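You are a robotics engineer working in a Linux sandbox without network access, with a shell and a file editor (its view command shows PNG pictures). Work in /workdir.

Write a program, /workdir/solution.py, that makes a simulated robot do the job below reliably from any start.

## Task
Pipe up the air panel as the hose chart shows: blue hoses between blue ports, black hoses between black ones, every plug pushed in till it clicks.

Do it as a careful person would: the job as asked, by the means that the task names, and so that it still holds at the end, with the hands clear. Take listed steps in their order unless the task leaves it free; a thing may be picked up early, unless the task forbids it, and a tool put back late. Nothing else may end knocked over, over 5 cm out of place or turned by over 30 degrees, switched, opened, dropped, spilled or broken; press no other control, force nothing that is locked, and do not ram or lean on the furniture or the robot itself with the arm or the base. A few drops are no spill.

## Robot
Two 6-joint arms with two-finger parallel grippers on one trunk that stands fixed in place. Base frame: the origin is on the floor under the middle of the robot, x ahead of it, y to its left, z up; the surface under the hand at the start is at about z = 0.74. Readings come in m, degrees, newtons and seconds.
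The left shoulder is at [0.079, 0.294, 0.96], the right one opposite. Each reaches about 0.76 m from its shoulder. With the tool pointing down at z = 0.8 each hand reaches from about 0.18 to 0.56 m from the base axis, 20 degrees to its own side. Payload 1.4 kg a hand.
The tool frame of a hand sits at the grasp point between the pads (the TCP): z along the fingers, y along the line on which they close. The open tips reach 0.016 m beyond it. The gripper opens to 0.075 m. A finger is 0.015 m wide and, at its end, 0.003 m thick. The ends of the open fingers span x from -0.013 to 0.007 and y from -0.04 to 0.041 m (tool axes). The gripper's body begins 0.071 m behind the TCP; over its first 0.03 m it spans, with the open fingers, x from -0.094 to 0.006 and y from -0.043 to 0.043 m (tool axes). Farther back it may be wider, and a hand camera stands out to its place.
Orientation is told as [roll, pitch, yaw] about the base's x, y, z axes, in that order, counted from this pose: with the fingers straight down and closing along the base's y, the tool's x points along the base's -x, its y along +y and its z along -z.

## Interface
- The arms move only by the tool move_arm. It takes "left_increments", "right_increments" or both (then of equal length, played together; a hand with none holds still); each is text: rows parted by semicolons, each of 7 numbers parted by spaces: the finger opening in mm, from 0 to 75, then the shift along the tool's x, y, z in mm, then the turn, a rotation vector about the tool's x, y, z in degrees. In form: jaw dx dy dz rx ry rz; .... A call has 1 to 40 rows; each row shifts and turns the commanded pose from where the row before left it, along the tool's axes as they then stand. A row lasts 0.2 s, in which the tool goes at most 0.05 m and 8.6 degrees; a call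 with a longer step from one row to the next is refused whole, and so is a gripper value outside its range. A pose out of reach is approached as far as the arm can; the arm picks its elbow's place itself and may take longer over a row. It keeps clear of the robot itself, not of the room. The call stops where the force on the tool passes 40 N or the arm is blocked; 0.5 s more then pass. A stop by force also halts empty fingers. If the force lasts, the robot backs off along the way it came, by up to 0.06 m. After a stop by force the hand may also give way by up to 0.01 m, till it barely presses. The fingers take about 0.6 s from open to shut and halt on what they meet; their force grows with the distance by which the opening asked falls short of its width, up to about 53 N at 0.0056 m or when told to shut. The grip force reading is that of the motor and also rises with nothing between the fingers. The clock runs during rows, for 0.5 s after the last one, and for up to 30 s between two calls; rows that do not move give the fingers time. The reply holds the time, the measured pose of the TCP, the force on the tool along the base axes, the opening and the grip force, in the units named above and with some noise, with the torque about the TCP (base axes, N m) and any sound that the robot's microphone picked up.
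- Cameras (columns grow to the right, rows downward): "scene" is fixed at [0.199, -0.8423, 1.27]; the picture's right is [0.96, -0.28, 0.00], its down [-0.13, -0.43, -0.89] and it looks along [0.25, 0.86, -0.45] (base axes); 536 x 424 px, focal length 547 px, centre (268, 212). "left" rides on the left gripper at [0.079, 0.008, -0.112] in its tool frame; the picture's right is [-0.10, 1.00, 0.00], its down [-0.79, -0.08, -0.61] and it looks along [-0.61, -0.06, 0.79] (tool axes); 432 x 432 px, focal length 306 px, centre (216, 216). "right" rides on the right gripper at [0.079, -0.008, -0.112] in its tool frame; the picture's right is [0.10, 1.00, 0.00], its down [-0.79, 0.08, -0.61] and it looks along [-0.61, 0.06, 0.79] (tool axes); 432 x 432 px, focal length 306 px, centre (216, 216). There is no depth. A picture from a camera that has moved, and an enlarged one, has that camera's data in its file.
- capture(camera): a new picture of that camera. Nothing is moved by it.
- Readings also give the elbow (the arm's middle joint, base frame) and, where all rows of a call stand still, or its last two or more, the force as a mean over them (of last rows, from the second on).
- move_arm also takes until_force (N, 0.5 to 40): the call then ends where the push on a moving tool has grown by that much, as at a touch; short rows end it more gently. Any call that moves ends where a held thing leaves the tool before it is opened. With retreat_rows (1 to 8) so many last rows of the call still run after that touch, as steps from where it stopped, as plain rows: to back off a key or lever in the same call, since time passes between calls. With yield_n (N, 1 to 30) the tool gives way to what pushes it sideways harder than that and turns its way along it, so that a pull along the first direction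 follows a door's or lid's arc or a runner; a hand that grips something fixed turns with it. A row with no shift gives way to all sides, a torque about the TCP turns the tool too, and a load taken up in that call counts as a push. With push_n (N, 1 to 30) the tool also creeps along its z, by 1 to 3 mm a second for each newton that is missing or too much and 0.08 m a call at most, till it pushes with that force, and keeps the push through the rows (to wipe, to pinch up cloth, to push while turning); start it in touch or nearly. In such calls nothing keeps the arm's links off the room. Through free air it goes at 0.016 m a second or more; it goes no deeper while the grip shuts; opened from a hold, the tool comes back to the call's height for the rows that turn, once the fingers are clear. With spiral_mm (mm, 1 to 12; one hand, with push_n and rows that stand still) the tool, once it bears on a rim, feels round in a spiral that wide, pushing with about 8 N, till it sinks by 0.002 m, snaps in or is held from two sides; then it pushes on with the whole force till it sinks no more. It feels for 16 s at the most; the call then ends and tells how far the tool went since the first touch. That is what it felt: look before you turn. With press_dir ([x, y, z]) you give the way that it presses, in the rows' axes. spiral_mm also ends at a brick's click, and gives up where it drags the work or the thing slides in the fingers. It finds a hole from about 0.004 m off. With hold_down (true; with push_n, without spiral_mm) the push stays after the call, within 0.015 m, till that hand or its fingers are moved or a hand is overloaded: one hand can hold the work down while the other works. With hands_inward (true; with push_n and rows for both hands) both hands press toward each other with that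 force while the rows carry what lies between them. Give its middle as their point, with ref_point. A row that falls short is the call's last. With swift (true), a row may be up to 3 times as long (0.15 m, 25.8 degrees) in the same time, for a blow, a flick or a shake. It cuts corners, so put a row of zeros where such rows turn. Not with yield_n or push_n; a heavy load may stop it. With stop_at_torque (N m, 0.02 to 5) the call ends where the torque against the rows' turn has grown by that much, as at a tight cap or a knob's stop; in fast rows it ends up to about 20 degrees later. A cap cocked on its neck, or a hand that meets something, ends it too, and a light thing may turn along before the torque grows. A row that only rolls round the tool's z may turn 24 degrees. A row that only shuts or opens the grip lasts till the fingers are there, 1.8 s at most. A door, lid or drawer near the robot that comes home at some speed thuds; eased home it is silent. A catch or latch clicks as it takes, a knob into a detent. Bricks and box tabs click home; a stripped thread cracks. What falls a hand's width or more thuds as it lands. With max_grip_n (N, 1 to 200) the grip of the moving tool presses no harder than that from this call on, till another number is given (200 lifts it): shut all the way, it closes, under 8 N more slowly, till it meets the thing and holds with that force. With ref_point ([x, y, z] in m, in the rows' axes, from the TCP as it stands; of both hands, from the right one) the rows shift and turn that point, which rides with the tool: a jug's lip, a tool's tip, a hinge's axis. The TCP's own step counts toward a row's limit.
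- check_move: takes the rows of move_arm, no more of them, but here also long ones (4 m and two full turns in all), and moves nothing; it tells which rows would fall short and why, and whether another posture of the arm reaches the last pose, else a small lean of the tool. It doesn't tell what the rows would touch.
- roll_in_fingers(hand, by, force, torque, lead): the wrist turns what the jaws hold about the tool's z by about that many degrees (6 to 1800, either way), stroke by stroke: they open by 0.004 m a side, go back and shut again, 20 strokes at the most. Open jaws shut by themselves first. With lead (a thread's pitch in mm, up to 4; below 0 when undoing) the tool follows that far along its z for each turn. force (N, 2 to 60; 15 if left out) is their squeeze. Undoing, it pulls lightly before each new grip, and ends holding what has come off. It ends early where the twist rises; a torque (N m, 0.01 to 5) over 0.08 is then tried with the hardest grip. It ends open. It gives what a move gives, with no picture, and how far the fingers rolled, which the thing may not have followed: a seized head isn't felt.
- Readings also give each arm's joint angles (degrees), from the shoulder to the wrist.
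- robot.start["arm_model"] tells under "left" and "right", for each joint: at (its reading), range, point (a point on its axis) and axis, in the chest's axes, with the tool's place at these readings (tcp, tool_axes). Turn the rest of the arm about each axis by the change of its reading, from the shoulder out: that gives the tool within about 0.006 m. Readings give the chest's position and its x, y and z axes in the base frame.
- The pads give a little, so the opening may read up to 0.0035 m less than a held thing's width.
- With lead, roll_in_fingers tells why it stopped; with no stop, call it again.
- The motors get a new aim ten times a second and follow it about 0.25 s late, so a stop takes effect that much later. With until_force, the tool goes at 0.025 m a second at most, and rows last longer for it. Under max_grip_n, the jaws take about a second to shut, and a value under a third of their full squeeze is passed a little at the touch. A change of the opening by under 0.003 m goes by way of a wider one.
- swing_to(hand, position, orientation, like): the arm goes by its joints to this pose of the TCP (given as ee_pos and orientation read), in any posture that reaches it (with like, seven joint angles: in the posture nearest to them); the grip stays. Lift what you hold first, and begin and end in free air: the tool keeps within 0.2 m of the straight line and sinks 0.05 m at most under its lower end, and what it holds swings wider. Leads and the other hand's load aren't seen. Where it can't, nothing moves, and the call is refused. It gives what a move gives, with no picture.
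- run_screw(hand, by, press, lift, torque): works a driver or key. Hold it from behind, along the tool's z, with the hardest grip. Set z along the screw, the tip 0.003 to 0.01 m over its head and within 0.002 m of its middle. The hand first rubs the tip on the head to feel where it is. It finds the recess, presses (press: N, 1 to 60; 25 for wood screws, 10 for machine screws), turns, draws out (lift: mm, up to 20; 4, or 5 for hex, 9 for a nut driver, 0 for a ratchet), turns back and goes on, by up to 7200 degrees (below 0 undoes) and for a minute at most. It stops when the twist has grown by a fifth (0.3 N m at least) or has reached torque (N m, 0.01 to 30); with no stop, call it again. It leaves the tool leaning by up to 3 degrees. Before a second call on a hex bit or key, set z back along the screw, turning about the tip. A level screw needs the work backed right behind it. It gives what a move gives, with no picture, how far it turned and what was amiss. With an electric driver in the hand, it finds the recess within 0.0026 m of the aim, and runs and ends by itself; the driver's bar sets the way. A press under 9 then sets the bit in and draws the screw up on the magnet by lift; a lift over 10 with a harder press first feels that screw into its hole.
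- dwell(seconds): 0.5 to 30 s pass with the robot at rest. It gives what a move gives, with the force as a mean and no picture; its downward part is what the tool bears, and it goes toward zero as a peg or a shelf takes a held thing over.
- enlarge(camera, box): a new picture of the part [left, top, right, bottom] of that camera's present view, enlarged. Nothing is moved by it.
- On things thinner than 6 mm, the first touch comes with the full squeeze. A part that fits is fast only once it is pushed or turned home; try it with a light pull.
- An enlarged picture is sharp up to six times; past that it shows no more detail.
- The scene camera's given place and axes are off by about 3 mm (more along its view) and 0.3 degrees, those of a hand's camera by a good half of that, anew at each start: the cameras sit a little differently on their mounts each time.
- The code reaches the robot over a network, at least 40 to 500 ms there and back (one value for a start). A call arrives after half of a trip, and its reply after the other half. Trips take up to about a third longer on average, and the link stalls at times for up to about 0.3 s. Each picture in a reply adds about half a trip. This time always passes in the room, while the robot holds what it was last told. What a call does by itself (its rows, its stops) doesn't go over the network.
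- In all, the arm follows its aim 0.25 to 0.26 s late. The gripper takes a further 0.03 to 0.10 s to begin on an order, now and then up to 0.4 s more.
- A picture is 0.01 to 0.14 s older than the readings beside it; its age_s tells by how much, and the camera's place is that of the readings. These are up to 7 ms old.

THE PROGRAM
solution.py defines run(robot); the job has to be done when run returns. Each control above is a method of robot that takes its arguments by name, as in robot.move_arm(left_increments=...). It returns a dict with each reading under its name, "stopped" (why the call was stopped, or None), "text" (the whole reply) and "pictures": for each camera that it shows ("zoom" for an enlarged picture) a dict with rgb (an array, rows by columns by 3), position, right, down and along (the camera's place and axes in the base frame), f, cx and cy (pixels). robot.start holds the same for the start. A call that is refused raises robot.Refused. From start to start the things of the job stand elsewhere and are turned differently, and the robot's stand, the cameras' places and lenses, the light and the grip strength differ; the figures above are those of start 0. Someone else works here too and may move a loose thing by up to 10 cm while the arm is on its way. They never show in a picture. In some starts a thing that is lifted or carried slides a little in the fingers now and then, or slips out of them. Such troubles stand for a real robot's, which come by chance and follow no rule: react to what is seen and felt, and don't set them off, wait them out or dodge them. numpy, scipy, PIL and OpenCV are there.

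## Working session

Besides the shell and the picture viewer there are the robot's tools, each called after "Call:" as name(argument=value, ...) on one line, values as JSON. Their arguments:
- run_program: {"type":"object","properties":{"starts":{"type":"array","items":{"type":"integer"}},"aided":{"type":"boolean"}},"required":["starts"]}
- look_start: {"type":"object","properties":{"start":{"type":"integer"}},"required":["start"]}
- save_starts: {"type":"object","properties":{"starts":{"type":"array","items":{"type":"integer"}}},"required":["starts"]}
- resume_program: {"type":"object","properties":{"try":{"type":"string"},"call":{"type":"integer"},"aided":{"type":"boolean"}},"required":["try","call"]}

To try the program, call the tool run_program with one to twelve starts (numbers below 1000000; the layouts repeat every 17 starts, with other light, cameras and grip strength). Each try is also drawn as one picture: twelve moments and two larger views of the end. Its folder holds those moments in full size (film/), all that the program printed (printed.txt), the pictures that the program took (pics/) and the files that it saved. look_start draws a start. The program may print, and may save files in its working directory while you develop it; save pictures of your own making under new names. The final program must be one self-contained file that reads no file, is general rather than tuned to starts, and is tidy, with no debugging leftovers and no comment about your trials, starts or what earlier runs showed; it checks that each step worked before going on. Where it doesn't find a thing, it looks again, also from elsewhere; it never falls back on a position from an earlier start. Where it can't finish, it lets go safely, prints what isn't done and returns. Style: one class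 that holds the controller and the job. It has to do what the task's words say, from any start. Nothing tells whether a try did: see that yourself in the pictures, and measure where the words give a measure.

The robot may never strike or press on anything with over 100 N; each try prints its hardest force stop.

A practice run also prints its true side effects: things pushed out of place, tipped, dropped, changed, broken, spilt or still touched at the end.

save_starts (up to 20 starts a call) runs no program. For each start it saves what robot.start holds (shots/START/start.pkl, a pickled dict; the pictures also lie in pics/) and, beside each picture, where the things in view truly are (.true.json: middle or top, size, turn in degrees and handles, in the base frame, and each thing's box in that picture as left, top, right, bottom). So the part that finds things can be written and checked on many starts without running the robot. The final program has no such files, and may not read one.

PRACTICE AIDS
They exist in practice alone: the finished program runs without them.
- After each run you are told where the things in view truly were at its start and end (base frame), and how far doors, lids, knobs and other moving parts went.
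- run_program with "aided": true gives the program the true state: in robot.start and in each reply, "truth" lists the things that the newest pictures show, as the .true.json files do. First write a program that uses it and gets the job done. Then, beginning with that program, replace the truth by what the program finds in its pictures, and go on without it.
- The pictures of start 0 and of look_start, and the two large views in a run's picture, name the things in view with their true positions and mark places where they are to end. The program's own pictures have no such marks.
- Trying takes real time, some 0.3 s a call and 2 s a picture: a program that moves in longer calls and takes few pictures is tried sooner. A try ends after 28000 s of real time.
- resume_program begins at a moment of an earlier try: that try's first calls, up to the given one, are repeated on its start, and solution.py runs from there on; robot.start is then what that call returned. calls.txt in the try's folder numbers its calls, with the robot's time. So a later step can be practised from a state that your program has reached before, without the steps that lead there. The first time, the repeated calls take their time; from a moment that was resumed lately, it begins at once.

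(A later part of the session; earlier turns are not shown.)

```bash
cd /workdir && cat dev/p0_head.py dev/p0_init.py dev/p1_kin.py dev/p2_move.py
```

```text
"""Pipe up the air panel as its hose chart shows.

The arms first calibrate themselves on the panel's ports and read the chart.  For each hose one
hand takes a plug from the table and lifts it till the other plug hangs free; the other hand takes
that one in the air.  Then each hand guides its plug into its port by camera and pushes it home.
"""
import itertools

import cv2
import numpy as np
from scipy.ndimage import gaussian_filter1d
from scipy.optimize import least_squares
from scipy.spatial.transform import Rotation

MM = 0.001
UP = np.array([0.0, 0.0, 1.0])
HANDS = ("left", "right")
SIDE = {"left": 1, "right": -1}
OTHER = {"left": "right", "right": "left"}
COLOURS = ("blue", "black")

# The ports from the middle of the valve row: valves 1 to 3, then the cylinders, blue before black.
PORTS = MM * np.array([[0, 85, 0], [0, 51, 0], [0, 17, 0], [0, -17, 0], [0, -51, 0], [0, -85, 0],
                       [80, 105, 0], [125, 105, 0], [80, 0, 0], [125, 0, 0], [80, -105, 0], [125, -105, 0]])
PORT_NAMES = [f"{part} {colour}" for part in ("VALVE 1", "VALVE 2", "VALVE 3", "STOPPER", "FEED", "EJECT")
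              for colour in COLOURS]
PORT_HEIGHT = 0.0555
RING_RADIUS, COLLAR_RADIUS, COLLAR_DEPTH, NECK_RADIUS = 0.00385, 0.0092, 0.0043, 0.0079

# The same ports as dots on the chart: to the left of its middle, and up from its lower edge.
CHART_DOTS = MM * np.array([[110, 55], [66, 55], [22, 55], [-22, 55], [-66, 55], [-110, 55],
                            [135, 179], [135, 214], [0, 179], [0, 214], [-135, 179], [-135, 214]])
CHART_HALF_WIDTH, CHART_HEIGHT, CHART_LEAN = 0.215, 0.305, np.radians(30)
CHART_JOG = 0.036       # a black line leaves its cylinder's dot sideways by this much

# A plug, measured back from the end of its brass tip.
TIP_RADIUS, TIP_LENGTH, BODY_RADIUS, BODY_END, PLUG_LENGTH = 0.003, 0.011, 0.0065, 0.037, 0.044
GRIP_AT = 0.026
HOSE_LENGTH, HOSE_BEND = 0.368, 0.02
HOSE_SPAN = 0.31        # the farthest that a hose's two plugs are taken apart

# The hand, in its tool frame.
PAD = np.array([0.0, 0.0, 0.012])
CAMERA = np.array([0.079, 0.0, -0.112])
CLEAR_VIEW = np.array([-0.36, 0.0, 0.933])      # where the camera looks past the fingers
PICK_LEAN = 38          # a plug taken with this lean stands upright when the hand leans 52 the other way
TAKE_LEAN = -60         # flat enough for a hanging hose to pass the gripper's body
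PLUG_AXIS = np.array([np.cos(np.radians(PICK_LEAN)), 0.0, np.sin(np.radians(PICK_LEAN))])
HOVER = 0.04            # the hand looks at a lying plug from this far over its grasp
HANG_HEIGHT = 0.16      # a hanging plug is taken this far over the table

# Balls that cover the hand: place, radius and the jaw with which they move; the fingertips come first.
HAND_BALLS = np.array([[x * MM, side * y * MM, z * MM, radius * MM, side * moves] for x, y, z, radius, moves in (
    (1, 2, 11, 5, 1), (-4, 4, -2, 11, 1), (-12, 8, -22, 17, 1), (-10, 12, -50, 20, 1), (-42, 12, -52, 18, 1),
    (-16, 30, -88, 24, 0), (-70, 30, -88, 24, 0), (-43, 4, -125, 32, 0), (40, 4, -125, 12, 0), (85, 8, -120, 15, 0))
    for side in (-1, 1)])
TIP_BALLS = 6
# Balls along the arm, as blends of the joints' places.
ARM_BALLS = np.array([(1 - share) * np.eye(6)[k] + share * np.eye(6)[k + 1] for k, share in (
    (1, 0.6), (2, 0), (2, 0.25), (2, 0.5), (2, 0.75), (3, 0), (4, 0), (4, 1))])
BALL_RADII = np.r_[HAND_BALLS[:, 3], MM * np.array([42, 48, 52, 48, 44, 42, 38, 36])]
PANEL_BOX = ([-0.048, -0.146, -1], [0.162, 0.146, -0.016])
TRUNK_BOXES = (([-1, -0.45, 0], [0.16, 0.45, 0.85]), ([-1, -0.12, 0], [0.06, 0.12, 2]))


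class Setback(Exception):
    """A step didn't work; the job looks at how things stand and goes on from there."""


def unit(v):
    v = np.asarray(v, float)
    return v / (np.linalg.norm(v, axis=-1, keepdims=True) + 1e-12)


def turn(vector):
    return Rotation.from_rotvec(np.reshape(vector, (-1, 3))).as_matrix().reshape(np.shape(vector) + (3,))


def turn_of(matrix):
    return Rotation.from_matrix(matrix).as_rotvec()


def apply(matrices, vectors):
    return np.einsum("...ij,...j->...i", matrices, vectors)


def angle(a, b):
    return np.degrees(np.arccos(np.clip(np.sum(unit(a) * unit(b), -1), -1, 1)))


def heading(v):
    return np.degrees(np.arctan2(v[..., 1], v[..., 0]))


def level(degrees):
    radians = np.radians(degrees)
    return np.stack([np.cos(radians), np.sin(radians), np.zeros_like(radians)], -1)


def grid(*ranges):
    return [values.ravel() for values in np.meshgrid(*ranges, indexing="ij")]


def tool_axes(yaw, lean, bank=0.0):
    """Fingers down and yawed, banked about the level x, and leaning toward the camera's side (degrees)."""
    angles = np.stack(np.broadcast_arrays(yaw, bank, lean), -1).astype(float)
    return Rotation.from_euler("ZXY", angles + [0, 0, 180], degrees=True).as_matrix()


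def chart_axes(yaw):
    """To the chart's left, up along its face, and out of it."""
    return turn(yaw * UP) @ turn([0, CHART_LEAN, 0]) @ [[0, 0, -1], [1, 0, 0], [0, 1, 0]]


def project(view, points):
    seen = (np.asarray(points) - view["position"]) @ view["axes"]
    return view["centre"] + view["f"] * seen[..., :2] / np.maximum(seen[..., 2:], 1e-3)


def rays(view, pixels):
    flat = (np.asarray(pixels) - view["centre"]) / view["f"]
    return unit(flat @ view["axes"][:, :2].T + view["axes"][:, 2])


def on_plane(view, pixels, point, normal=UP):
    ray = rays(view, pixels)
    return view["position"] + ray * (((point - view["position"]) @ normal) / (ray @ normal))[..., None]


def inside(view, pixels, border=0):
    return np.all((pixels >= border) & (pixels <= np.array(view["rgb"].shape[1::-1]) - border), -1)


def shifted(view, twist):
    return dict(view, position=view["position"] + twist[:3], axes=turn(twist[3:]) @ view["axes"])


def sample(image, pixels):
    flat = (pixels.reshape(-1, 2) - 0.5).astype(np.float32)
    padded = np.pad(flat, ((0, -len(flat) % 1024), (0, 0))).reshape(-1, 1024, 2)
    values = cv2.remap(image, padded, None, cv2.INTER_LINEAR).reshape(-1, *image.shape[2:])
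    return values[:len(flat)].reshape(pixels.shape[:-1] + image.shape[2:])


def tint(rgb, colour):
    """How surely each pixel is blue, black or brass, from 0 to 1."""
    red, green, blue = np.moveaxis(rgb, -1, 0)
    if colour == "blue":
        value = ((blue - (red + green) / 2) / (rgb.mean(-1) + 30) - 0.15) / 0.35
    elif colour == "black":
        value = (0.58 - rgb.max(-1) / max(np.percentile(rgb.max(-1), 85), 90)) / 0.22
        value = np.minimum(value, 1 - tint(rgb, "blue"))
    else:
        yellow = np.minimum(red, green)
        value = ((yellow - blue) / (yellow + 20) - 0.17) / 0.17
    return np.clip(value, 0, 1).astype(np.float32)


def blobs(mask, smallest):
    _, _, stats, middles = cv2.connectedComponentsWithStats(mask.astype(np.uint8))
    keep = stats[1:, cv2.CC_STAT_AREA] >= smallest
    return middles[1:][keep] + 0.5, stats[1:, cv2.CC_STAT_AREA][keep]


class AirPanelJob:
    # Where the calibrated errors lie in self.errors, after the four of the panel's pose.  An arm has
    # six for its joints, and a shift and a turn each for its camera and for its foot.
    SLOTS = {"scene": slice(4, 10), "left": slice(10, 28), "right": slice(28, 46)}

    def __init__(self, robot):
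        self.robot = robot
        self.state = dict(robot.start)
        chest = np.array(self.state["chest position"])
        self.arms = {hand: self.read_arm(self.state["arm_model"][hand], chest) for hand in HANDS}
        self.first_reading = {hand: self.reading(hand) for hand in HANDS}
        self.command = dict(self.first_reading)
        self.aim = {hand: self.joints(hand) for hand in HANDS}
        self.jaws = {hand: 75.0 for hand in HANDS}
        self.errors, self.sightings = np.zeros(46), []
        self.panel_guess = np.array([0.42, 0.0, 0.74 + PORT_HEIGHT, 0.0])
        self.chart = None                               # the middle of its lower edge and its axes
        self.held = {hand: None for hand in HANDS}      # a held plug's tip and axis in the tool frame
        self.seated, self.misses = set(), []

    # ---------------------------------------------------------------- kinematics

    @staticmethod
    def read_arm(model, chest):
        moving = [k for k, (low, high) in enumerate(model["range"]) if high > low]
        left, _, right = np.linalg.svd(np.array(model["tool_axes"]).T)
        return {"moving": moving, "at": np.radians(model["at"])[moving], "range": np.radians(model["range"])[moving],
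                "points": np.array(model["point"])[moving] + chest, "axes": unit(np.array(model["axis"])[moving]),
                "tcp": np.array(model["tcp"]) + chest, "tool": left @ right}

    def chain(self, hand, joints):
        """The tool's place and axes, and each joint's, as the motors reckon them."""
        arm = self.arms[hand]
        change = np.asarray(joints) - arm["at"]
        steps = turn(change[..., None] * arm["axes"])
        rotation, shift, points, axes = np.eye(3) + 0 * steps[..., 0, :, :], 0.0, [], []
        for k, (point, axis) in enumerate(zip(arm["points"], arm["axes"])):
            points.append(rotation @ point + shift)
            axes.append(rotation @ axis)
            rotation = rotation @ steps[..., k, :, :]
            shift = points[-1] - rotation @ point
        return rotation @ arm["tcp"] + shift, rotation @ arm["tool"], np.stack(points, -2), np.stack(axes, -2)

    def true_chain(self, hand, joints):
        """The same with the calibrated errors of the joints and of the arm's foot."""
        error, foot = self.errors[self.SLOTS[hand]], self.arms[hand]["points"][0]
        place, tool, points, axes = self.chain(hand, joints + error[:6])
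        tip = turn(error[15:18])
        shift = foot + error[12:15] - tip @ foot
        return place @ tip.T + shift, tip @ tool, points @ tip.T + shift, axes @ tip.T

    def solve(self, hand, place, tool):
        """The joint readings for true poses, and how many degrees they keep from the arm's limits."""
        arm, error = self.arms[hand], self.errors[self.SLOTS[hand]]
        points, axes, tip = arm["points"], arm["axes"], turn(error[15:18])
        place, rotation = (place - points[0] - error[12:15]) @ tip + points[0], tip.T @ tool @ arm["tool"].T

        def swing(axis, a, b):
            return np.arctan2(np.cross(a, b) @ axis, np.sum(a * b, -1) - (a @ axis) * (b @ axis))

        wrist0 = points[4] + axes[4] * ((points[5] - points[4]) @ axes[4])
        wrist = place + rotation @ (wrist0 - arm["tcp"])
        yaw = swing(axes[0], np.cross(axes[1], UP), wrist - points[0])
        back = turn(-yaw[..., None] * axes[0])
        wrist, rotation = apply(back, wrist - points[0]) + points[0], back @ rotation
        pitch = swing(axes[1], axes[5], rotation @ axes[5])
        bend = turn(pitch[..., None] * axes[1])
        span = wrist - bend @ (wrist0 - points[3]) - points[1]
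        upper, fore = points[2] - points[1], points[3] - points[2]
        a, b, c = np.linalg.norm(upper), np.linalg.norm(fore), np.linalg.norm(span, axis=-1)
        cosine = (c * c - a * a - b * b) / (2 * a * b)
        fold = np.arccos(np.clip(cosine, -1, 1))
        shoulder = swing(axes[1], upper, span) - np.arctan2(b * np.sin(fold), a + b * np.cos(fold))
        elbow = fold - swing(axes[1], upper, fore)
        rest = np.swapaxes(bend, -1, -2) @ rotation
        change = np.stack([yaw, shoulder, elbow, pitch - shoulder - elbow, swing(axes[4], axes[5], rest @ axes[5]),
                           swing(axes[5], axes[4] @ rest, axes[4])], -1)
        middle = arm["range"].mean(1)
        joints = (arm["at"] + change - error[:6] - middle + np.pi) % (2 * np.pi) - np.pi + middle
        margin = np.degrees(np.minimum(joints - arm["range"][:, 0], arm["range"][:, 1] - joints).min(-1))
        return joints, np.where(cosine > 1, -90.0, np.minimum(margin, np.degrees(fold) - 8))

    def joints(self, hand):
        return np.radians(self.state[hand + "_joint angles"])[self.arms[hand]["moving"]]

    def reading(self, hand):
        angles = Rotation.from_euler("xyz", self.state[hand + "_orientation"], degrees=True)
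        return np.array(self.state[hand + "_ee_pos"]), angles.as_matrix() @ tool_axes(0, 0)

    def corrected(self, hand, joints, place, axes):
        """Where something truly is that rides on the tool and is read at this place."""
        read, true = self.chain(hand, joints), self.true_chain(hand, joints)
        change = true[1] @ read[1].T
        return true[0] + change @ (place - read[0]), change @ axes

    def pose(self, hand):
        return self.corrected(hand, self.joints(hand), *self.reading(hand))


    # ---------------------------------------------------------------- keeping clear

    def balls(self, hand, joints):
        """The centres of the balls that cover a hand and its arm."""
        place, tool, points, _ = self.true_chain(hand, joints)
        local = HAND_BALLS[:, :3] + np.outer(HAND_BALLS[:, 4], [0, MM * max(self.jaws[hand], 13) / 2, 0])
        return np.concatenate([place[..., None, :] + local @ np.swapaxes(tool, -1, -2), ARM_BALLS @ points], -2)

    def room(self, points):
        """How far these points are from the table, the panel, the seated plugs, the chart and the trunk."""
        def from_box(local, low, high):
            beyond = np.maximum(low - local, local - high)
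            return np.linalg.norm(np.maximum(beyond, 0), axis=-1) + np.minimum(beyond.max(-1), 0)

        on_panel = (points - self.panel[:3]) @ turn(self.panel[3] * UP)
        foot, axes = self.chart or self.likely_chart()
        gaps = [points[..., 2] - self.table, from_box(on_panel, *PANEL_BOX),
                from_box((points - foot) @ axes, [-CHART_HALF_WIDTH, 0, -0.3], [CHART_HALF_WIDTH, CHART_HEIGHT, 0]),
                *(from_box(points, *box) for box in TRUNK_BOXES)]
        beside = np.linalg.norm(on_panel[..., None, :2] - PORTS[:, :2], axis=-1) - COLLAR_RADIUS
        above = on_panel[..., 2:] - [0.05 * (port in self.seated) for port in range(len(PORTS))]
        gaps.append(np.hypot(np.maximum(beside, 0), np.maximum(above, 0)).min(-1))
        return np.min(gaps, 0)

    def clearance(self, hand, joints, other_joints=None, tips=True):
        """The least gap between an arm and anything else, the other arm included."""
        mine = self.balls(hand, joints)
        theirs = self.balls(OTHER[hand], self.aim[OTHER[hand]] if other_joints is None else other_joints)
        apart = np.linalg.norm(mine[..., None, :] - theirs[..., None, :, :], axis=-1) - BALL_RADII
        return (np.minimum(self.room(mine), apart.min(-1)) - BALL_RADII)[..., 0 if tips else TIP_BALLS:].min(-1)

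    def rate(self, hand, places, tools, gap=0.03, **how):
        """The joints for these poses, and a rating: 1 with room to spare, under 0 where it can't be done."""
        joints, margin = self.solve(hand, places, tools)
        return joints, np.minimum(np.minimum((margin - 3) / 12, self.clearance(hand, joints, **how) / gap), 1)

    # ---------------------------------------------------------------- moving

    def call(self, control, **arguments):
        reply = getattr(self.robot, control)(**arguments)
        self.state.update(reply)
        return reply

    def rows(self, hand, joints):
        lines = []
        for place, tool in zip(*self.chain(hand, joints)[:2]):
            last_place, last_tool = self.command[hand]
            row = [self.jaws[hand], *((place - last_place) @ last_tool / MM), *np.degrees(turn_of(last_tool.T @ tool))]
            lines.append(" ".join(f"{value:.4f}" for value in row))
            self.command[hand] = place, tool
        return "; ".join(lines)

    def play(self, paths, step=0.04, rest=1, **options):
        """Follow joint paths of equal length, gently at both ends; gives the last reply."""
        effort = 1e-6
        for hand, path in paths.items():
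            places, tools = self.chain(hand, path)[:2]
            turns = np.linalg.norm(turn_of(tools[1:] @ np.swapaxes(tools[:-1], 1, 2)), axis=1)
            effort = np.max(np.broadcast_arrays(effort, np.linalg.norm(np.diff(places, axis=0), axis=1) / step,
                                                np.degrees(turns) / 7.5, abs(np.diff(path, axis=0)).max(1) / 0.15), 0)
        done = np.r_[0, np.cumsum(effort)]
        count = int(1.3 * done[-1]) + 1
        share = np.r_[np.arange(1, count + 1) / count, np.ones(rest)]
        share = share - 0.25 * np.sin(2 * np.pi * share) / (2 * np.pi)
        paths = {hand: np.column_stack([np.interp(share * done[-1], done, joint) for joint in path.T])
                 for hand, path in paths.items()}
        for first in range(0, len(share), 40):
            parts = {hand: np.vstack([self.aim[hand], path[first:first + 40]]) for hand, path in paths.items()}
            rows = {hand + "_increments": self.rows(hand, part[1:]) for hand, part in parts.items()}
            reply = self.call("move_arm", **rows, **options)
            for hand, part in parts.items():
                self.aim[hand] = part[-1]
                if reply["stopped"]:
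                    self.take_up(hand, part)
            if reply["stopped"]:
                if "until_force" not in options:
                    raise Setback("the move was stopped: " + reply["stopped"])
                break
        return reply

    def take_up(self, hand, path):
        """After a stop the robot aims at the place on its path to which it had got."""
        path = np.concatenate(np.linspace(path[:-1], path[1:], 20, axis=1))
        places, tools = self.chain(hand, path)[:2]
        place, tool = self.reading(hand)
        misses = np.linalg.norm(places - place, axis=1) + 0.07 * np.linalg.norm(tools - tool, axis=(1, 2))
        self.aim[hand] = path[np.argmin(misses)] if misses.min() < 0.02 else self.joints(hand)
        self.command[hand] = self.chain(hand, self.aim[hand])[:2]

    def travel(self, goals, step=0.04):
        """Take one or both arms to these joint angles, on a curve that keeps clear of everything."""
        share, random = np.linspace(0, 1, 25)[:, None], np.random.RandomState(0)
        best = {hand: np.zeros(6) for hand in goals}
        for spread in (0, 0.4, 0.25, 0.15, 0.08):
            sizes = spread * np.linspace(0, 1, 40 if spread else 1)[:, None, None]
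            bows = {hand: best[hand] + sizes * random.normal(size=(len(sizes), 1, 6)) for hand in goals}
            paths = {hand: self.aim[hand] + share * (goals[hand] - self.aim[hand]) + 4 * share * (1 - share) * bows[hand]
                     for hand in goals}
            gaps = np.min([self.clearance(hand, paths[hand], paths.get(OTHER[hand])) for hand in goals], 0)
            wanted = np.minimum(np.minimum(gaps[:, :1] + 0.2 * share.T, gaps[:, -1:] + 0.2 * (1 - share.T)), 0.06)
            lack = np.maximum(wanted - gaps, 0).max(1)
            for hand, path in paths.items():
                low, high = self.arms[hand]["range"].T
                lack += np.maximum(np.maximum(low + 0.03 - path, path - high + 0.03), 0).max((1, 2))
            if all(self.held.values()):
                ends = [self.true_chain(hand, paths.get(hand, self.aim[hand]))[0] for hand in HANDS]
                span = np.linalg.norm(ends[0] - ends[1], axis=-1)
                lack += np.maximum(span - np.maximum(span[:, :1], HOSE_SPAN), 0).max(1)
            k = np.argmin(lack + 0.02 * sum(np.linalg.norm(bow[:, 0], axis=1) for bow in bows.values()))
            best = {hand: bows[hand][k, 0] for hand in goals}
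            if lack[k] < 0.003:
                break
        if gaps[k].min() < min(gaps[k, 0], gaps[k, -1], 0.01) - 0.005:
            raise Setback("there is no clear way for the arm")
        self.play({hand: path[k] for hand, path in paths.items()}, step)
        for hand in goals:
            place, tool = self.command[hand]
            self.command[hand] = place + 0.3 * (self.reading(hand)[0] - place), tool

    def aimed(self, hand):
        return self.true_chain(hand, self.aim[hand])[:2]

    def glide(self, hand, shift, rotation=np.zeros(3), step=0.02, **options):
        """Shift and turn the hand's aim along a straight line."""
        place, tool = self.aimed(hand)
        share = np.linspace(0, 1, 12)[:, None]
        path, margin = self.solve(hand, place + share * shift, turn(share * rotation) @ tool)
        if margin[-1] < min(margin[0], 0) - 1 or abs(np.diff(path, axis=0)).max() > 0.5:
            raise Setback("a pose is out of reach")
        return self.play({hand: path + (1 - share) * (self.aim[hand] - path[0])}, step, **options)

    def reach(self, hand, place, tool, within=0.001, step=0.02):
        """Go straight to a true pose, making up for the lag that the motors tell."""
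        for gain in (1, 0.8, 0.7, 0.6):
            now, axes = self.pose(hand)
            shift, rotation = place - now, turn_of(tool @ axes.T)
            if np.linalg.norm(shift) < within and np.linalg.norm(rotation) < 0.03:
                break
            self.glide(hand, gain * shift, gain * rotation, step)

    def set_jaws(self, hand, opening, rest=1):
        self.jaws[hand] = opening
        self.play({hand: np.array([self.aim[hand]] * 2)}, rest=rest)

    def look_at(self, hand, point, distance, yaw, lean):
        """A picture of this point from about this yaw and lean of the hand, or None."""
        off_yaw, off_lean, factor = grid(np.arange(-90, 91, 15), np.arange(-30, 31, 10), [1, 0.8, 1.25])
        tools = tool_axes(yaw + off_yaw, lean + off_lean)
        places = point - apply(tools, distance * factor[:, None] * CLEAR_VIEW + CAMERA)
        joints, rating = self.rate(hand, places, tools, 0.08 if self.seated else 0.05)
        best = np.argmax(rating - abs(off_yaw) / 300 - abs(off_lean) / 100 - abs(factor - 1) - 5 * (rating < 0.2))
        if rating[best] < 0.2:
            return None
        self.travel({hand: joints[best]})
        return self.capture(hand)

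    def rest_joints(self, hand):
        return self.solve(hand, np.array([0.3, 0.36 * SIDE[hand], 1.04]), tool_axes(0, -15))[0]

    def park(self, *hands):
        self.travel({hand: self.rest_joints(hand) for hand in hands})
```

```bash
cd /workdir && cat dev/p3_vis.py dev/p4_chart.py
```

```text
    # ---------------------------------------------------------------- pictures

    def calibrated(self, camera, picture, joints=None):
        """A picture with the place and axes that its camera truly had."""
        view = {"rgb": picture["rgb"].astype(np.float32), "f": picture["f"], "position": np.array(picture["position"]),
                "centre": np.array([picture["cx"], picture["cy"]]), "camera": camera, "picture": picture,
                "axes": np.column_stack([picture[name] for name in ("right", "down", "along")]), "joints": joints}
        error = self.errors[self.SLOTS[camera]]
        if camera == "scene":
            return shifted(view, error)
        view["joints"] = self.joints(camera) if joints is None else joints
        view["position"], view["axes"] = self.corrected(camera, view["joints"], view["position"], view["axes"])
        tool = self.true_chain(camera, view["joints"])[1]
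        return shifted(view, np.r_[tool @ error[6:9], tool @ error[9:12]])

    def capture(self, camera):
        return self.calibrated(camera, self.call("capture", camera=camera)["pictures"][camera])

    def lens(self, camera):
        """The present view of a camera, without taking a picture."""
        start = self.robot.start["pictures"][camera]
        if camera == "scene":
            return self.calibrated(camera, start)
        (place, tool), (place0, tool0) = self.reading(camera), self.first_reading[camera]
        change = tool @ tool0.T
        moved = {name: change @ start[name] for name in ("right", "down", "along")}
        return self.calibrated(camera, dict(start, position=place + change @ (start["position"] - place0), **moved))

    def close_up(self, camera, point, radius):
        view = self.lens(camera)
        size = np.array(view["rgb"].shape[1::-1])
        half = view["f"] * radius / np.linalg.norm(point - view["position"])
        half = np.clip(half / size[1], 1 / 12, 0.49) * size
        middle = np.clip(project(view, point), half, size - half)
        box = [int(round(v)) for v in (*(middle - half), *(middle + half))]
        return self.calibrated(camera, self.call("enlarge", camera=camera, box=box)["pictures"]["zoom"])

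    # ---------------------------------------------------------------- the panel and the calibration

    def ports(self, panel=None):
        panel = self.panel if panel is None else panel
        return PORTS @ turn(panel[3] * UP).T + panel[:3]

    @property
    def panel(self):
        return self.panel_guess + self.errors[:4]

    @property
    def table(self):
        return self.panel[2] - PORT_HEIGHT

    def search_panel(self, view, reach, step):
        """The panel's pose that puts the most blue on its blue ports, and how well it does (0 to 1)."""
        blur = 0.003 * view["f"] / np.linalg.norm(self.panel[:3] - view["position"])
        blue = cv2.GaussianBlur(tint(view["rgb"], "blue"), (0, 0), blur)
        x, y, yaw = grid(np.arange(-reach, reach, step), np.arange(-reach, reach, step), np.arange(-9, 10, 1.5))
        yaw = yaw + np.degrees(self.panel[3])
        origin, score = self.panel[:3] + np.column_stack([x, y, 0 * x]), 0
        for k, (along, across, _) in enumerate(PORTS):
            collars = origin + along * level(yaw) + across * level(yaw + 90) - COLLAR_DEPTH * UP
            found = sample(blue, project(view, collars))
            score = score + (-0.5 * found if k % 2 else np.sqrt(found))
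        best = np.argmax(score)
        return np.r_[origin[best], np.radians(yaw[best])], score[best] / 6

    @staticmethod
    def port_middle(view, point, blue, reach):
        """The pixel at which a port's top is centred near this point, or None."""
        cell = 0.25 * MM
        n, m = int((0.007 + reach) / cell), int((0.0066 if blue else 0.0058) / cell)
        x, y = np.meshgrid(*[np.arange(-n, n + 1) * cell] * 2, indexing="ij")
        pixels = project(view, point + np.stack([x, y, 0 * x], -1))
        if not inside(view, pixels[n, n], 6):
            return None
        patch = sample(view["rgb"], pixels)
        patch = patch[..., 2] - patch[..., 0] if blue else patch.mean(2)
        radius = np.hypot(x, y)[n - m:n + m + 1, n - m:n + m + 1]
        model = radius > RING_RADIUS if blue else np.abs(radius - RING_RADIUS) < 0.0004
        cells = np.linalg.inv(np.column_stack([pixels[n + 1, n], pixels[n, n + 1]]) - pixels[n, n][:, None])
        offsets = np.stack(np.meshgrid(*[np.arange(-15, 16)] * 2, indexing="ij"), -1)
        blur = np.exp(-0.5 * np.sum(offsets @ np.linalg.inv(0.64 * cells @ cells.T + 0.6 * np.eye(2)) * offsets, -1))
        model = cv2.filter2D(model.astype(np.float32), -1, blur / blur.sum(), borderType=cv2.BORDER_REPLICATE)
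        match = cv2.matchTemplate(np.ascontiguousarray(patch), model, cv2.TM_CCOEFF_NORMED,
                                  mask=(radius <= m * cell).astype(np.float32))
        match = np.nan_to_num(match, nan=0, posinf=0, neginf=0)
        i, j = np.unravel_index(match.argmax(), match.shape)
        if min(i, j) == 0 or max(i, j) == len(match) - 1 or not (0.7 if blue else 0.55) < match[i, j] <= 1:
            return None
        peak = [0.5 * (a - c) / (a - 2 * b + c - 1e-9) for a, b, c in (match[i - 1:i + 2, j], match[i, j - 1:j + 2])]
        return project(view, point + cell * np.array([i + peak[0] + m - n, j + peak[1] + m - n, 0]))

    def sight_ports(self, view):
        """Keep the ports that this picture shows for the calibration; tell whether they were enough."""
        points, fitted = self.ports(self.search_panel(view, 0.05, 0.003)[0]), view
        for reach, wanted in ((0.009, range(0, 12, 2)), (0.004, range(12)), (0.0015, range(12))):
            seen = {k: self.port_middle(fitted, points[k], k % 2 == 0, reach) for k in wanted}
            index = np.array([k for k in seen if seen[k] is not None])
            if len(index) < 3:
                return False
            pixels = np.array([seen[k] for k in index])

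            def misfit(twist):
                gaps = project(shifted(view, twist), points[index]) - pixels
                return np.r_[gaps.ravel() / 0.4, twist[:3] / 0.02, twist[3:] / 0.06]

            fitted = shifted(view, least_squares(misfit, np.zeros(6), loss="soft_l1", x_scale=0.01).x)
        good = np.linalg.norm(project(fitted, points[index]) - pixels, axis=1) < 1.0
        if good.sum() < 5:
            return False
        self.sightings.append((view["camera"], view["picture"], view["joints"], index[good], pixels[good]))
        self.fit_errors()
        return True

    def fit_errors(self):
        """Gauss-Newton over the panel's pose and the errors of the arms and the cameras."""
        arm = np.repeat([0.04, 0.04, 0.0015, 0.003, 0.003, 0.005], 3)
        spread = np.r_[0.05, 0.05, 0.002, 0.05, [0.003] * 3, [0.005] * 3, arm, arm]
        play = np.repeat([0.0005, 0.002], 3)
        for _ in range(4):
            normal, pull = np.diag(spread ** -2), -self.errors / spread ** 2
            for camera, picture, joints, index, pixels in self.sightings:
                view, points = self.calibrated(camera, picture, joints), self.ports()[index]
                expected = project(view, points)
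                by_point = np.stack([(project(view, points + 1e-5 * e) - expected) / 1e-5 for e in np.eye(3)], -1)
                by_twist = np.cross(by_point, (points - view["position"])[:, None])
                by_twist = np.concatenate([-by_point, by_twist], -1).reshape(-1, 6)
                slope = np.zeros((len(by_twist), len(spread)))
                slope[:, :3] = by_point.reshape(-1, 3)
                slope[:, 3] = apply(by_point, np.cross(UP, points - self.panel[:3])).ravel()
                slope[:, self.SLOTS[camera]] = by_twist @ self.camera_twists(view)
                weight = np.linalg.inv(0.3 ** 2 * np.eye(len(slope)) + (by_twist * play ** 2) @ by_twist.T)
                normal += slope.T @ weight @ slope
                pull += slope.T @ weight @ (pixels - expected).ravel()
            self.errors += np.linalg.solve(normal, pull)

    def camera_twists(self, view):
        """How each calibrated error shifts and turns this view's camera."""
        if view["camera"] == "scene":
            return np.eye(6)
        _, tool, points, axes = self.true_chain(view["camera"], view["joints"])
        levers, none, eye = view["position"] - points, np.zeros((3, 3)), np.eye(3)
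        return np.block([[np.cross(axes, levers).T, tool, none, eye, np.cross(eye, levers[0]).T],
                         [axes.T, none, tool, none, eye]])

    # ---------------------------------------------------------------- outlines of plugs and ports

    @staticmethod
    def outline(view, origin, axis, sides, arcs):
        """Points and tangents on the edges of a turned part, given by depth behind its origin and radius.

        An arc's angles count from the side that faces the camera; where it has a facing (+1: along the
        axis), the half is taken that stands against the background.
        """
        toward = unit(view["position"] - origin)
        across = unit(np.cross(axis, toward))
        near = np.cross(across, axis)
        points, tangents = [], []
        for depths, radius in sides:
            for sign in (-1, 1):
                points.append(origin - np.outer(depths, axis) + sign * radius * across)
                tangents.append(np.tile(axis, (len(depths), 1)))
        for depth, radius, angles, facing in arcs:
            middle, angles = origin - depth * axis, np.radians(angles)[:, None]
            half = -near if facing * (view["position"] - middle) @ axis > 0 else near
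            points.append(middle + radius * (np.cos(angles) * half + np.sin(angles) * across))
            tangents.append(np.cos(angles) * across - np.sin(angles) * half)
        return np.vstack(points), np.vstack(tangents)

    def fit_outline(self, view, origin, axis, shape, frame, spread, reach, ridges=0):
        """Move a part till its outline lies on the picture's edges; its last points may be bright lines.

        spread says how far it may shift and turn along the axes of frame.  Gives the origin, the axis
        and the share of the outline that found an edge.
        """
        def placed(x):
            return origin + frame @ (spread[:3] * x[:3]), turn(frame @ (spread[3:] * x[3:])) @ axis

        def pixels(x):
            return project(view, self.outline(view, *placed(x), *shape)[0])

        x, scale = np.zeros(6), view["f"] / np.linalg.norm(origin - view["position"])
        for width in np.maximum(scale * reach * np.array([1, 0.7, 0.5, 0.3, 0.2, 0.2]), 2.5):
            points, tangents = self.outline(view, *placed(x), *shape)
            at = project(view, points)
            normals = unit(project(view, points + 1e-4 * tangents) - at) @ [[0, 1], [-1, 0]]
            offsets, trust = self.find_edges(view, at, normals, width, ridges)
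            slope = np.stack([np.sum((pixels(x + 1e-3 * e) - at) * normals, 1) / 1e-3 for e in np.eye(6)], 1)
            step = np.zeros(6)
            for tolerance in np.maximum(width * np.array([0.8, 0.4, 0.2, 0.15]), 0.8):
                weight = trust / (1 + ((offsets - slope @ step) / tolerance) ** 2) ** 2
                normal = slope.T * weight @ slope + np.eye(6)
                step = np.linalg.solve(normal, slope.T @ (weight * offsets) - x)
            x += step
        return (*placed(x), np.mean((trust > 0.25) & (np.abs(offsets - slope @ step) < 1.5)))

    @staticmethod
    def find_edges(view, at, normals, width, ridges):
        steps = np.arange(-width - 4, width + 4.1, 0.5)
        lines = at[:, None] + normals[:, None] * steps[:, None]
        along = normals[:, None] @ [[0, 1], [-1, 0]]
        profile = np.mean([sample(view["rgb"], lines + k * along) for k in (-1.5, -0.5, 0.5, 1.5)], 0)
        strength = np.linalg.norm(gaussian_filter1d(profile, 2, axis=1, order=1), axis=2)
        if ridges:
            strength[-ridges:] = np.maximum(-6 * gaussian_filter1d(profile[-ridges:, :, 0], 3, axis=1, order=2), 0)
        peaks = (strength >= np.roll(strength, 1, 1)) & (strength > np.roll(strength, -1, 1)) & (abs(steps) <= width)
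        merit = peaks * np.sqrt(strength) * np.exp(-0.7 * (steps / width) ** 2)
        rows, best = np.arange(len(at)), np.clip(merit.argmax(1), 1, len(steps) - 2)
        a, b, c = (strength[rows, best + k] for k in (-1, 0, 1))
        offsets = steps[best] + 0.5 * np.clip(0.5 * (a - c) / (a - 2 * b + c - 1e-9), -1, 1)
        return offsets, np.clip((b - 0.8) / 4, 0, 1) * peaks[rows, best] * inside(view, at, width + 4)

    def fit_plug(self, view, tip, axis, frame, spread, held=False):
        shoulder = np.r_[-70:-34:7, 35:71:7]
        sides = [(np.linspace(0.0025, 0.0095, 8), TIP_RADIUS),
                 (np.linspace(0.012, 0.0165, 7) if held else np.linspace(0.0125, 0.034, 14), BODY_RADIUS)]
        arcs = [(0, 0.0018, np.r_[-30:31:15], 1), (TIP_LENGTH, BODY_RADIUS, shoulder, 1),
                (BODY_END, 0.0058, np.r_[-72:-53:9, 54:73:9], -1)]
        if (view["position"] - tip) @ axis < -TIP_LENGTH:
            arcs.append((TIP_LENGTH, BODY_RADIUS, np.r_[-20:21:8], 1))
        return self.fit_outline(view, tip, axis, (sides, arcs), frame, np.asarray(spread), 0.002)

    def fit_port(self, view, point):
        """The middle of a port's top from a close-up, or None."""
        ring = np.r_[0:360:15]
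        shape = ([(np.linspace(0.001, 0.0034, 5), COLLAR_RADIUS), (np.linspace(0.0068, 0.0095, 4), NECK_RADIUS)],
                 [(0, COLLAR_RADIUS - 0.0004, np.r_[-60:61:12], 1), (0, RING_RADIUS, ring, 0)])
        starts = [point + view["axes"] @ [u * MM, v * MM, 0] for u in (0, -3, 3) for v in (0, -2, 2)]
        fits = []
        for start in starts:
            fits.append(self.fit_outline(view, start, UP, shape, np.eye(3), np.repeat([0.003, 0], 3), 0.002, len(ring)))
            if fits[-1][2] > 0.7:
                break
        found, _, share = max(fits, key=lambda fit: fit[2])
        return found if share > 0.4 and np.linalg.norm(found - point) < 0.012 else None

    @staticmethod
    def plug_likeness(view, tints, tips, axes):
        """How well the colours at each of these poses suit a plug, from 0 to 1."""
        across = unit(np.cross(axes, view["position"] - tips))

        def mean(image, depths, offsets):
            depth, offset = (MM * values[:, None, None] for values in grid(depths, offsets))
            return sample(image, project(view, tips - depth * axes + offset * across)).mean(0)

        brass, body = tints
        inner = np.minimum(1.2 * mean(brass, (2, 5, 8), (-1.8, 0, 1.8)), 1)
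        inner = inner * mean(body, (13, 18, 23, 28, 34), (-5, -2.5, 2.5, 5))
        outer = mean(brass, (-2.5, 14), (0,)) + mean(brass, (2, 5, 8), (-4.5, 4.5)) + mean(body, (3, 7), (-5.5, 5.5))
        return inner * (1 - 0.25 * np.minimum(outer, 2) - 0.4 * mean(body, (13, 18, 23, 28, 34), (-8.5, 8.5)))

    def find_plugs(self, view, colour, guesses, least=0.45):
        """The plugs in a picture as (tip, axis), best first; guesses(pixel) gives poses for a brass tip there."""
        tints, found = (tint(view["rgb"], "brass"), tint(view["rgb"], colour)), []
        size = max(3, int(0.002 * view["f"] / 0.2) | 1)
        brass = cv2.morphologyEx((tints[0] > 0.5).astype(np.uint8), cv2.MORPH_CLOSE, np.ones((size, size)))
        middles, areas = blobs(brass, 8 * (view["f"] / 300) ** 2)
        for pixel in middles[np.argsort(-areas)[:25]]:
            points, axes = guesses(pixel)
            if len(points):
                tips = points + axes * TIP_LENGTH / 2
                likeness = self.plug_likeness(view, tints, tips, axes)
                best = np.argmax(likeness)
                found.append((likeness[best], tips[best], axes[best]))
        plugs = []
        for likeness, tip, axis in sorted(found, key=lambda plug: -plug[0]):
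            if likeness > least and all(np.linalg.norm(tip - other) > 0.008 for other, _ in plugs):
                plugs.append((tip, axis))
        return plugs


    def lying_plugs(self, view, colour):
        def guesses(pixel):
            x, y, way = grid([-1.2, 0, 1.2], [-1.2, 0, 1.2], np.arange(0, 360, 4))
            middle = on_plane(view, pixel, (self.table + BODY_RADIUS) * UP)
            return middle + MM * np.column_stack([x, y, 0 * x]), level(way)

        return self.find_plugs(view, colour, guesses)

    def plug_near(self, view, colour, tip, axis, reach, tilt, held=False):
        """The tip and axis of an upright or held plug within this reach and tilt of a guess, or None."""
        middle = tip - axis * TIP_LENGTH / 2 - view["position"]

        def guesses(pixel):
            ray = rays(view, pixel)
            if np.linalg.norm(np.cross(ray, middle)) > reach:
                return (), ()
            far, spin, aside = grid(np.linspace(-reach, reach, 9), np.radians(np.arange(-tilt, tilt + 1, 2)), [-1, 0, 1])
            points = view["position"] + np.outer(ray @ middle + far, ray) + np.outer(aside * MM, np.cross(ray, axis))
            return points, turn(np.outer(spin, ray)) @ axis

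        for rough_tip, rough_axis in self.find_plugs(view, colour, guesses, 0.2 if held else 0.35):
            ray = unit(rough_tip - view["position"])
            across = unit(np.cross(rough_axis, ray))
            frame = np.column_stack([across, np.cross(ray, across), ray])
            spread = [0.002, 0.002, reach / 2, np.radians(tilt) / 4, 0, 0.05]
            if held:
                rough_tip = view["position"] + ray * (ray @ (tip - view["position"]))
            found_tip, found_axis, share = self.fit_plug(view, rough_tip, rough_axis, frame, spread, held)
            if share > 0.4:
                return found_tip, found_axis
        return None

    # ---------------------------------------------------------------- getting ready

    def find_panel(self):
        for camera in ("scene", *HANDS, "scene"):
            view = self.capture(camera) if camera == "scene" else self.look_at(camera, self.panel[:3], 0.4, 0, 0)
            pose, score = self.search_panel(view, 0.22, 0.004) if view else (None, 0)
            if score > 0.6:
                self.panel_guess = pose
                return
            self.park(*HANDS)
        raise Setback("the panel isn't to be seen")

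    def calibrate(self):
        """Show the ports to each hand's camera from several sides."""
        middle = self.ports().mean(0)
        self.sight_ports(self.close_up("scene", middle, 0.13))
        self.park(*HANDS)
        for hand in HANDS:
            sighted = 0
            for yaw, lean in ((100, 30), (45, 10), (-30, 25), (-75, -20), (-25, -25), (10, -10), (-50, 0), (70, 20)):
                view = self.look_at(hand, middle, 0.25, yaw * SIDE[hand], lean)
                sighted += bool(view and self.sight_ports(view))
                if sighted == 5:
                    break
            self.park(hand)
            if sighted < 3:
                raise Setback(f"the {hand} camera doesn't make out the ports")

    def find_chart(self, view):
        """Note where the chart stands; gives it flattened, a millimetre a pixel, or None."""
        pixel = view["f"] / np.linalg.norm(self.panel[:3] + [0.3, 0, 0.05] - view["position"])
        disc = cv2.getStructuringElement(cv2.MORPH_ELLIPSE, (int(0.011 * pixel) | 1,) * 2)
        dots = [cv2.morphologyEx(tint(view["rgb"], colour), cv2.MORPH_OPEN, disc) for colour in COLOURS]
        dots = [cv2.GaussianBlur(image, (0, 0), 0.004 * pixel) - cv2.GaussianBlur(image, (0, 0), 0.02 * pixel)
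                for image in dots]
        x, y = grid(np.arange(0.12, 0.4, 0.004), np.arange(-0.14, 0.14, 0.004))
        feet, best = np.column_stack([self.panel[0] + x, self.panel[1] + y, self.table + 0 * x]), (-1,)
        for axes in (chart_axes(yaw) for yaw in np.radians(np.arange(-14, 15, 2))):
            pixels = project(view, feet[:, None] + CHART_DOTS @ axes[:, :2].T)
            score = np.mean([sample(dots[k], pixels[:, k::2]).mean(1) for k in (0, 1)], 0)
            k = np.argmax(score)
            best = max(best, (score[k], feet[k], axes, pixels[k]), key=lambda entry: entry[0])
        score, foot, axes, pixels = best
        around = np.column_stack(grid(*[np.linspace(-0.014, 0.014, 15) * pixel] * 2))
        for _ in range(3):
            weights = np.array([np.maximum(sample(dots[k % 2], pixels[k] + around), 0) ** 2 + 1e-9 for k in range(12)])
            pixels = pixels + weights @ around / weights.sum(1, keepdims=True)
        mapping, agree = cv2.findHomography(CHART_DOTS, pixels, cv2.RANSAC, 0.003 * pixel)
        if score < 0.25 or mapping is None or agree.sum() < 9:
            return None
        self.chart = foot, axes
        flat = MM * np.stack(np.meshgrid(np.arange(-200, 200) + 0.5, np.arange(260) + 0.5), -1)
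        return sample(view["rgb"], cv2.perspectiveTransform(flat, mapping))

    @staticmethod
    def trace_line(ink, cylinder, valve):
        """How surely a line runs from a cylinder's dot down, across and down again to a valve's dot."""
        def inked(points):
            return sample(ink, points / MM + [200, 0]).mean(0)

        start, end = CHART_DOTS[cylinder] - [CHART_JOG * (cylinder % 2), 0], CHART_DOTS[valve]
        heights = np.arange(end[1] + 0.02, CHART_DOTS[6, 1] - 0.018, MM)
        first, second = (np.column_stack([np.full(len(heights), dot[0]), heights]) for dot in (start, end))
        legs = [inked(np.linspace(a, b, 30)) for a, b in ((start - [0, 0.012] + 0 * first, first), (first, second),
                                                          (second, end + [0, 0.012] + 0 * first))]
        onward, down = np.array([np.sign(end[0] - start[0]), 0]), np.array([0, -1])
        beyond = [inked(corner + np.outer(np.linspace(0.006, 0.02, 8), way)[:, None])
                  for corner, way in ((first, down), (first, -onward), (second, onward), (second, -down))]
        return np.max(np.sqrt(np.prod(legs, 0)) - 0.3 * np.sum(beyond, 0))

    def pairs_on(self, flat):
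        """The pairs of ports whose lines can be followed without doubt on the flattened chart."""
        dark = 1 - flat / (cv2.morphologyEx(flat, cv2.MORPH_CLOSE, np.ones((11, 11))) + 1)
        line = np.clip(cv2.GaussianBlur(dark[..., 0], (0, 0), 1) / 0.15 - 0.6, 0, 1)
        dark = cv2.GaussianBlur(dark, (0, 0), 2.5)
        black = np.clip(6 * dark[..., 2] / (dark[..., 0] + 0.01) - 3.9, 0, 1)
        pairs = []
        for k, ink in enumerate((line * (1 - black), line * black)):
            lines = np.array([[self.trace_line(ink, 6 + 2 * cylinder + k, 2 * valve + k) for valve in range(3)]
                              for cylinder in range(3)])
            orders = sorted((lines[range(3), order].mean(), order) for order in itertools.permutations(range(3)))
            if orders[-1][0] > max(0.5, orders[-2][0] + 0.1):
                pairs += [(2 * valve + k, 6 + 2 * cylinder + k) for cylinder, valve in enumerate(orders[-1][1])]
        return pairs

    def read_chart(self):
        for yaw, lean, hand in itertools.product((-15, -40), (-45, -30), HANDS):
            foot, axes = self.chart or self.likely_chart()
            view = self.look_at(hand, foot + 0.17 * axes[:, 1], 0.42, yaw * SIDE[hand], lean)
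            flat = self.find_chart(view) if view else None
            pairs = [] if flat is None else self.pairs_on(flat)
            self.park(hand)
            if len(pairs) == 6:
                return pairs
        raise Setback("the chart can't be read")

    def likely_chart(self):
        return np.r_[self.panel[:2] + [0.22, 0], self.table], chart_axes(0.0)
```

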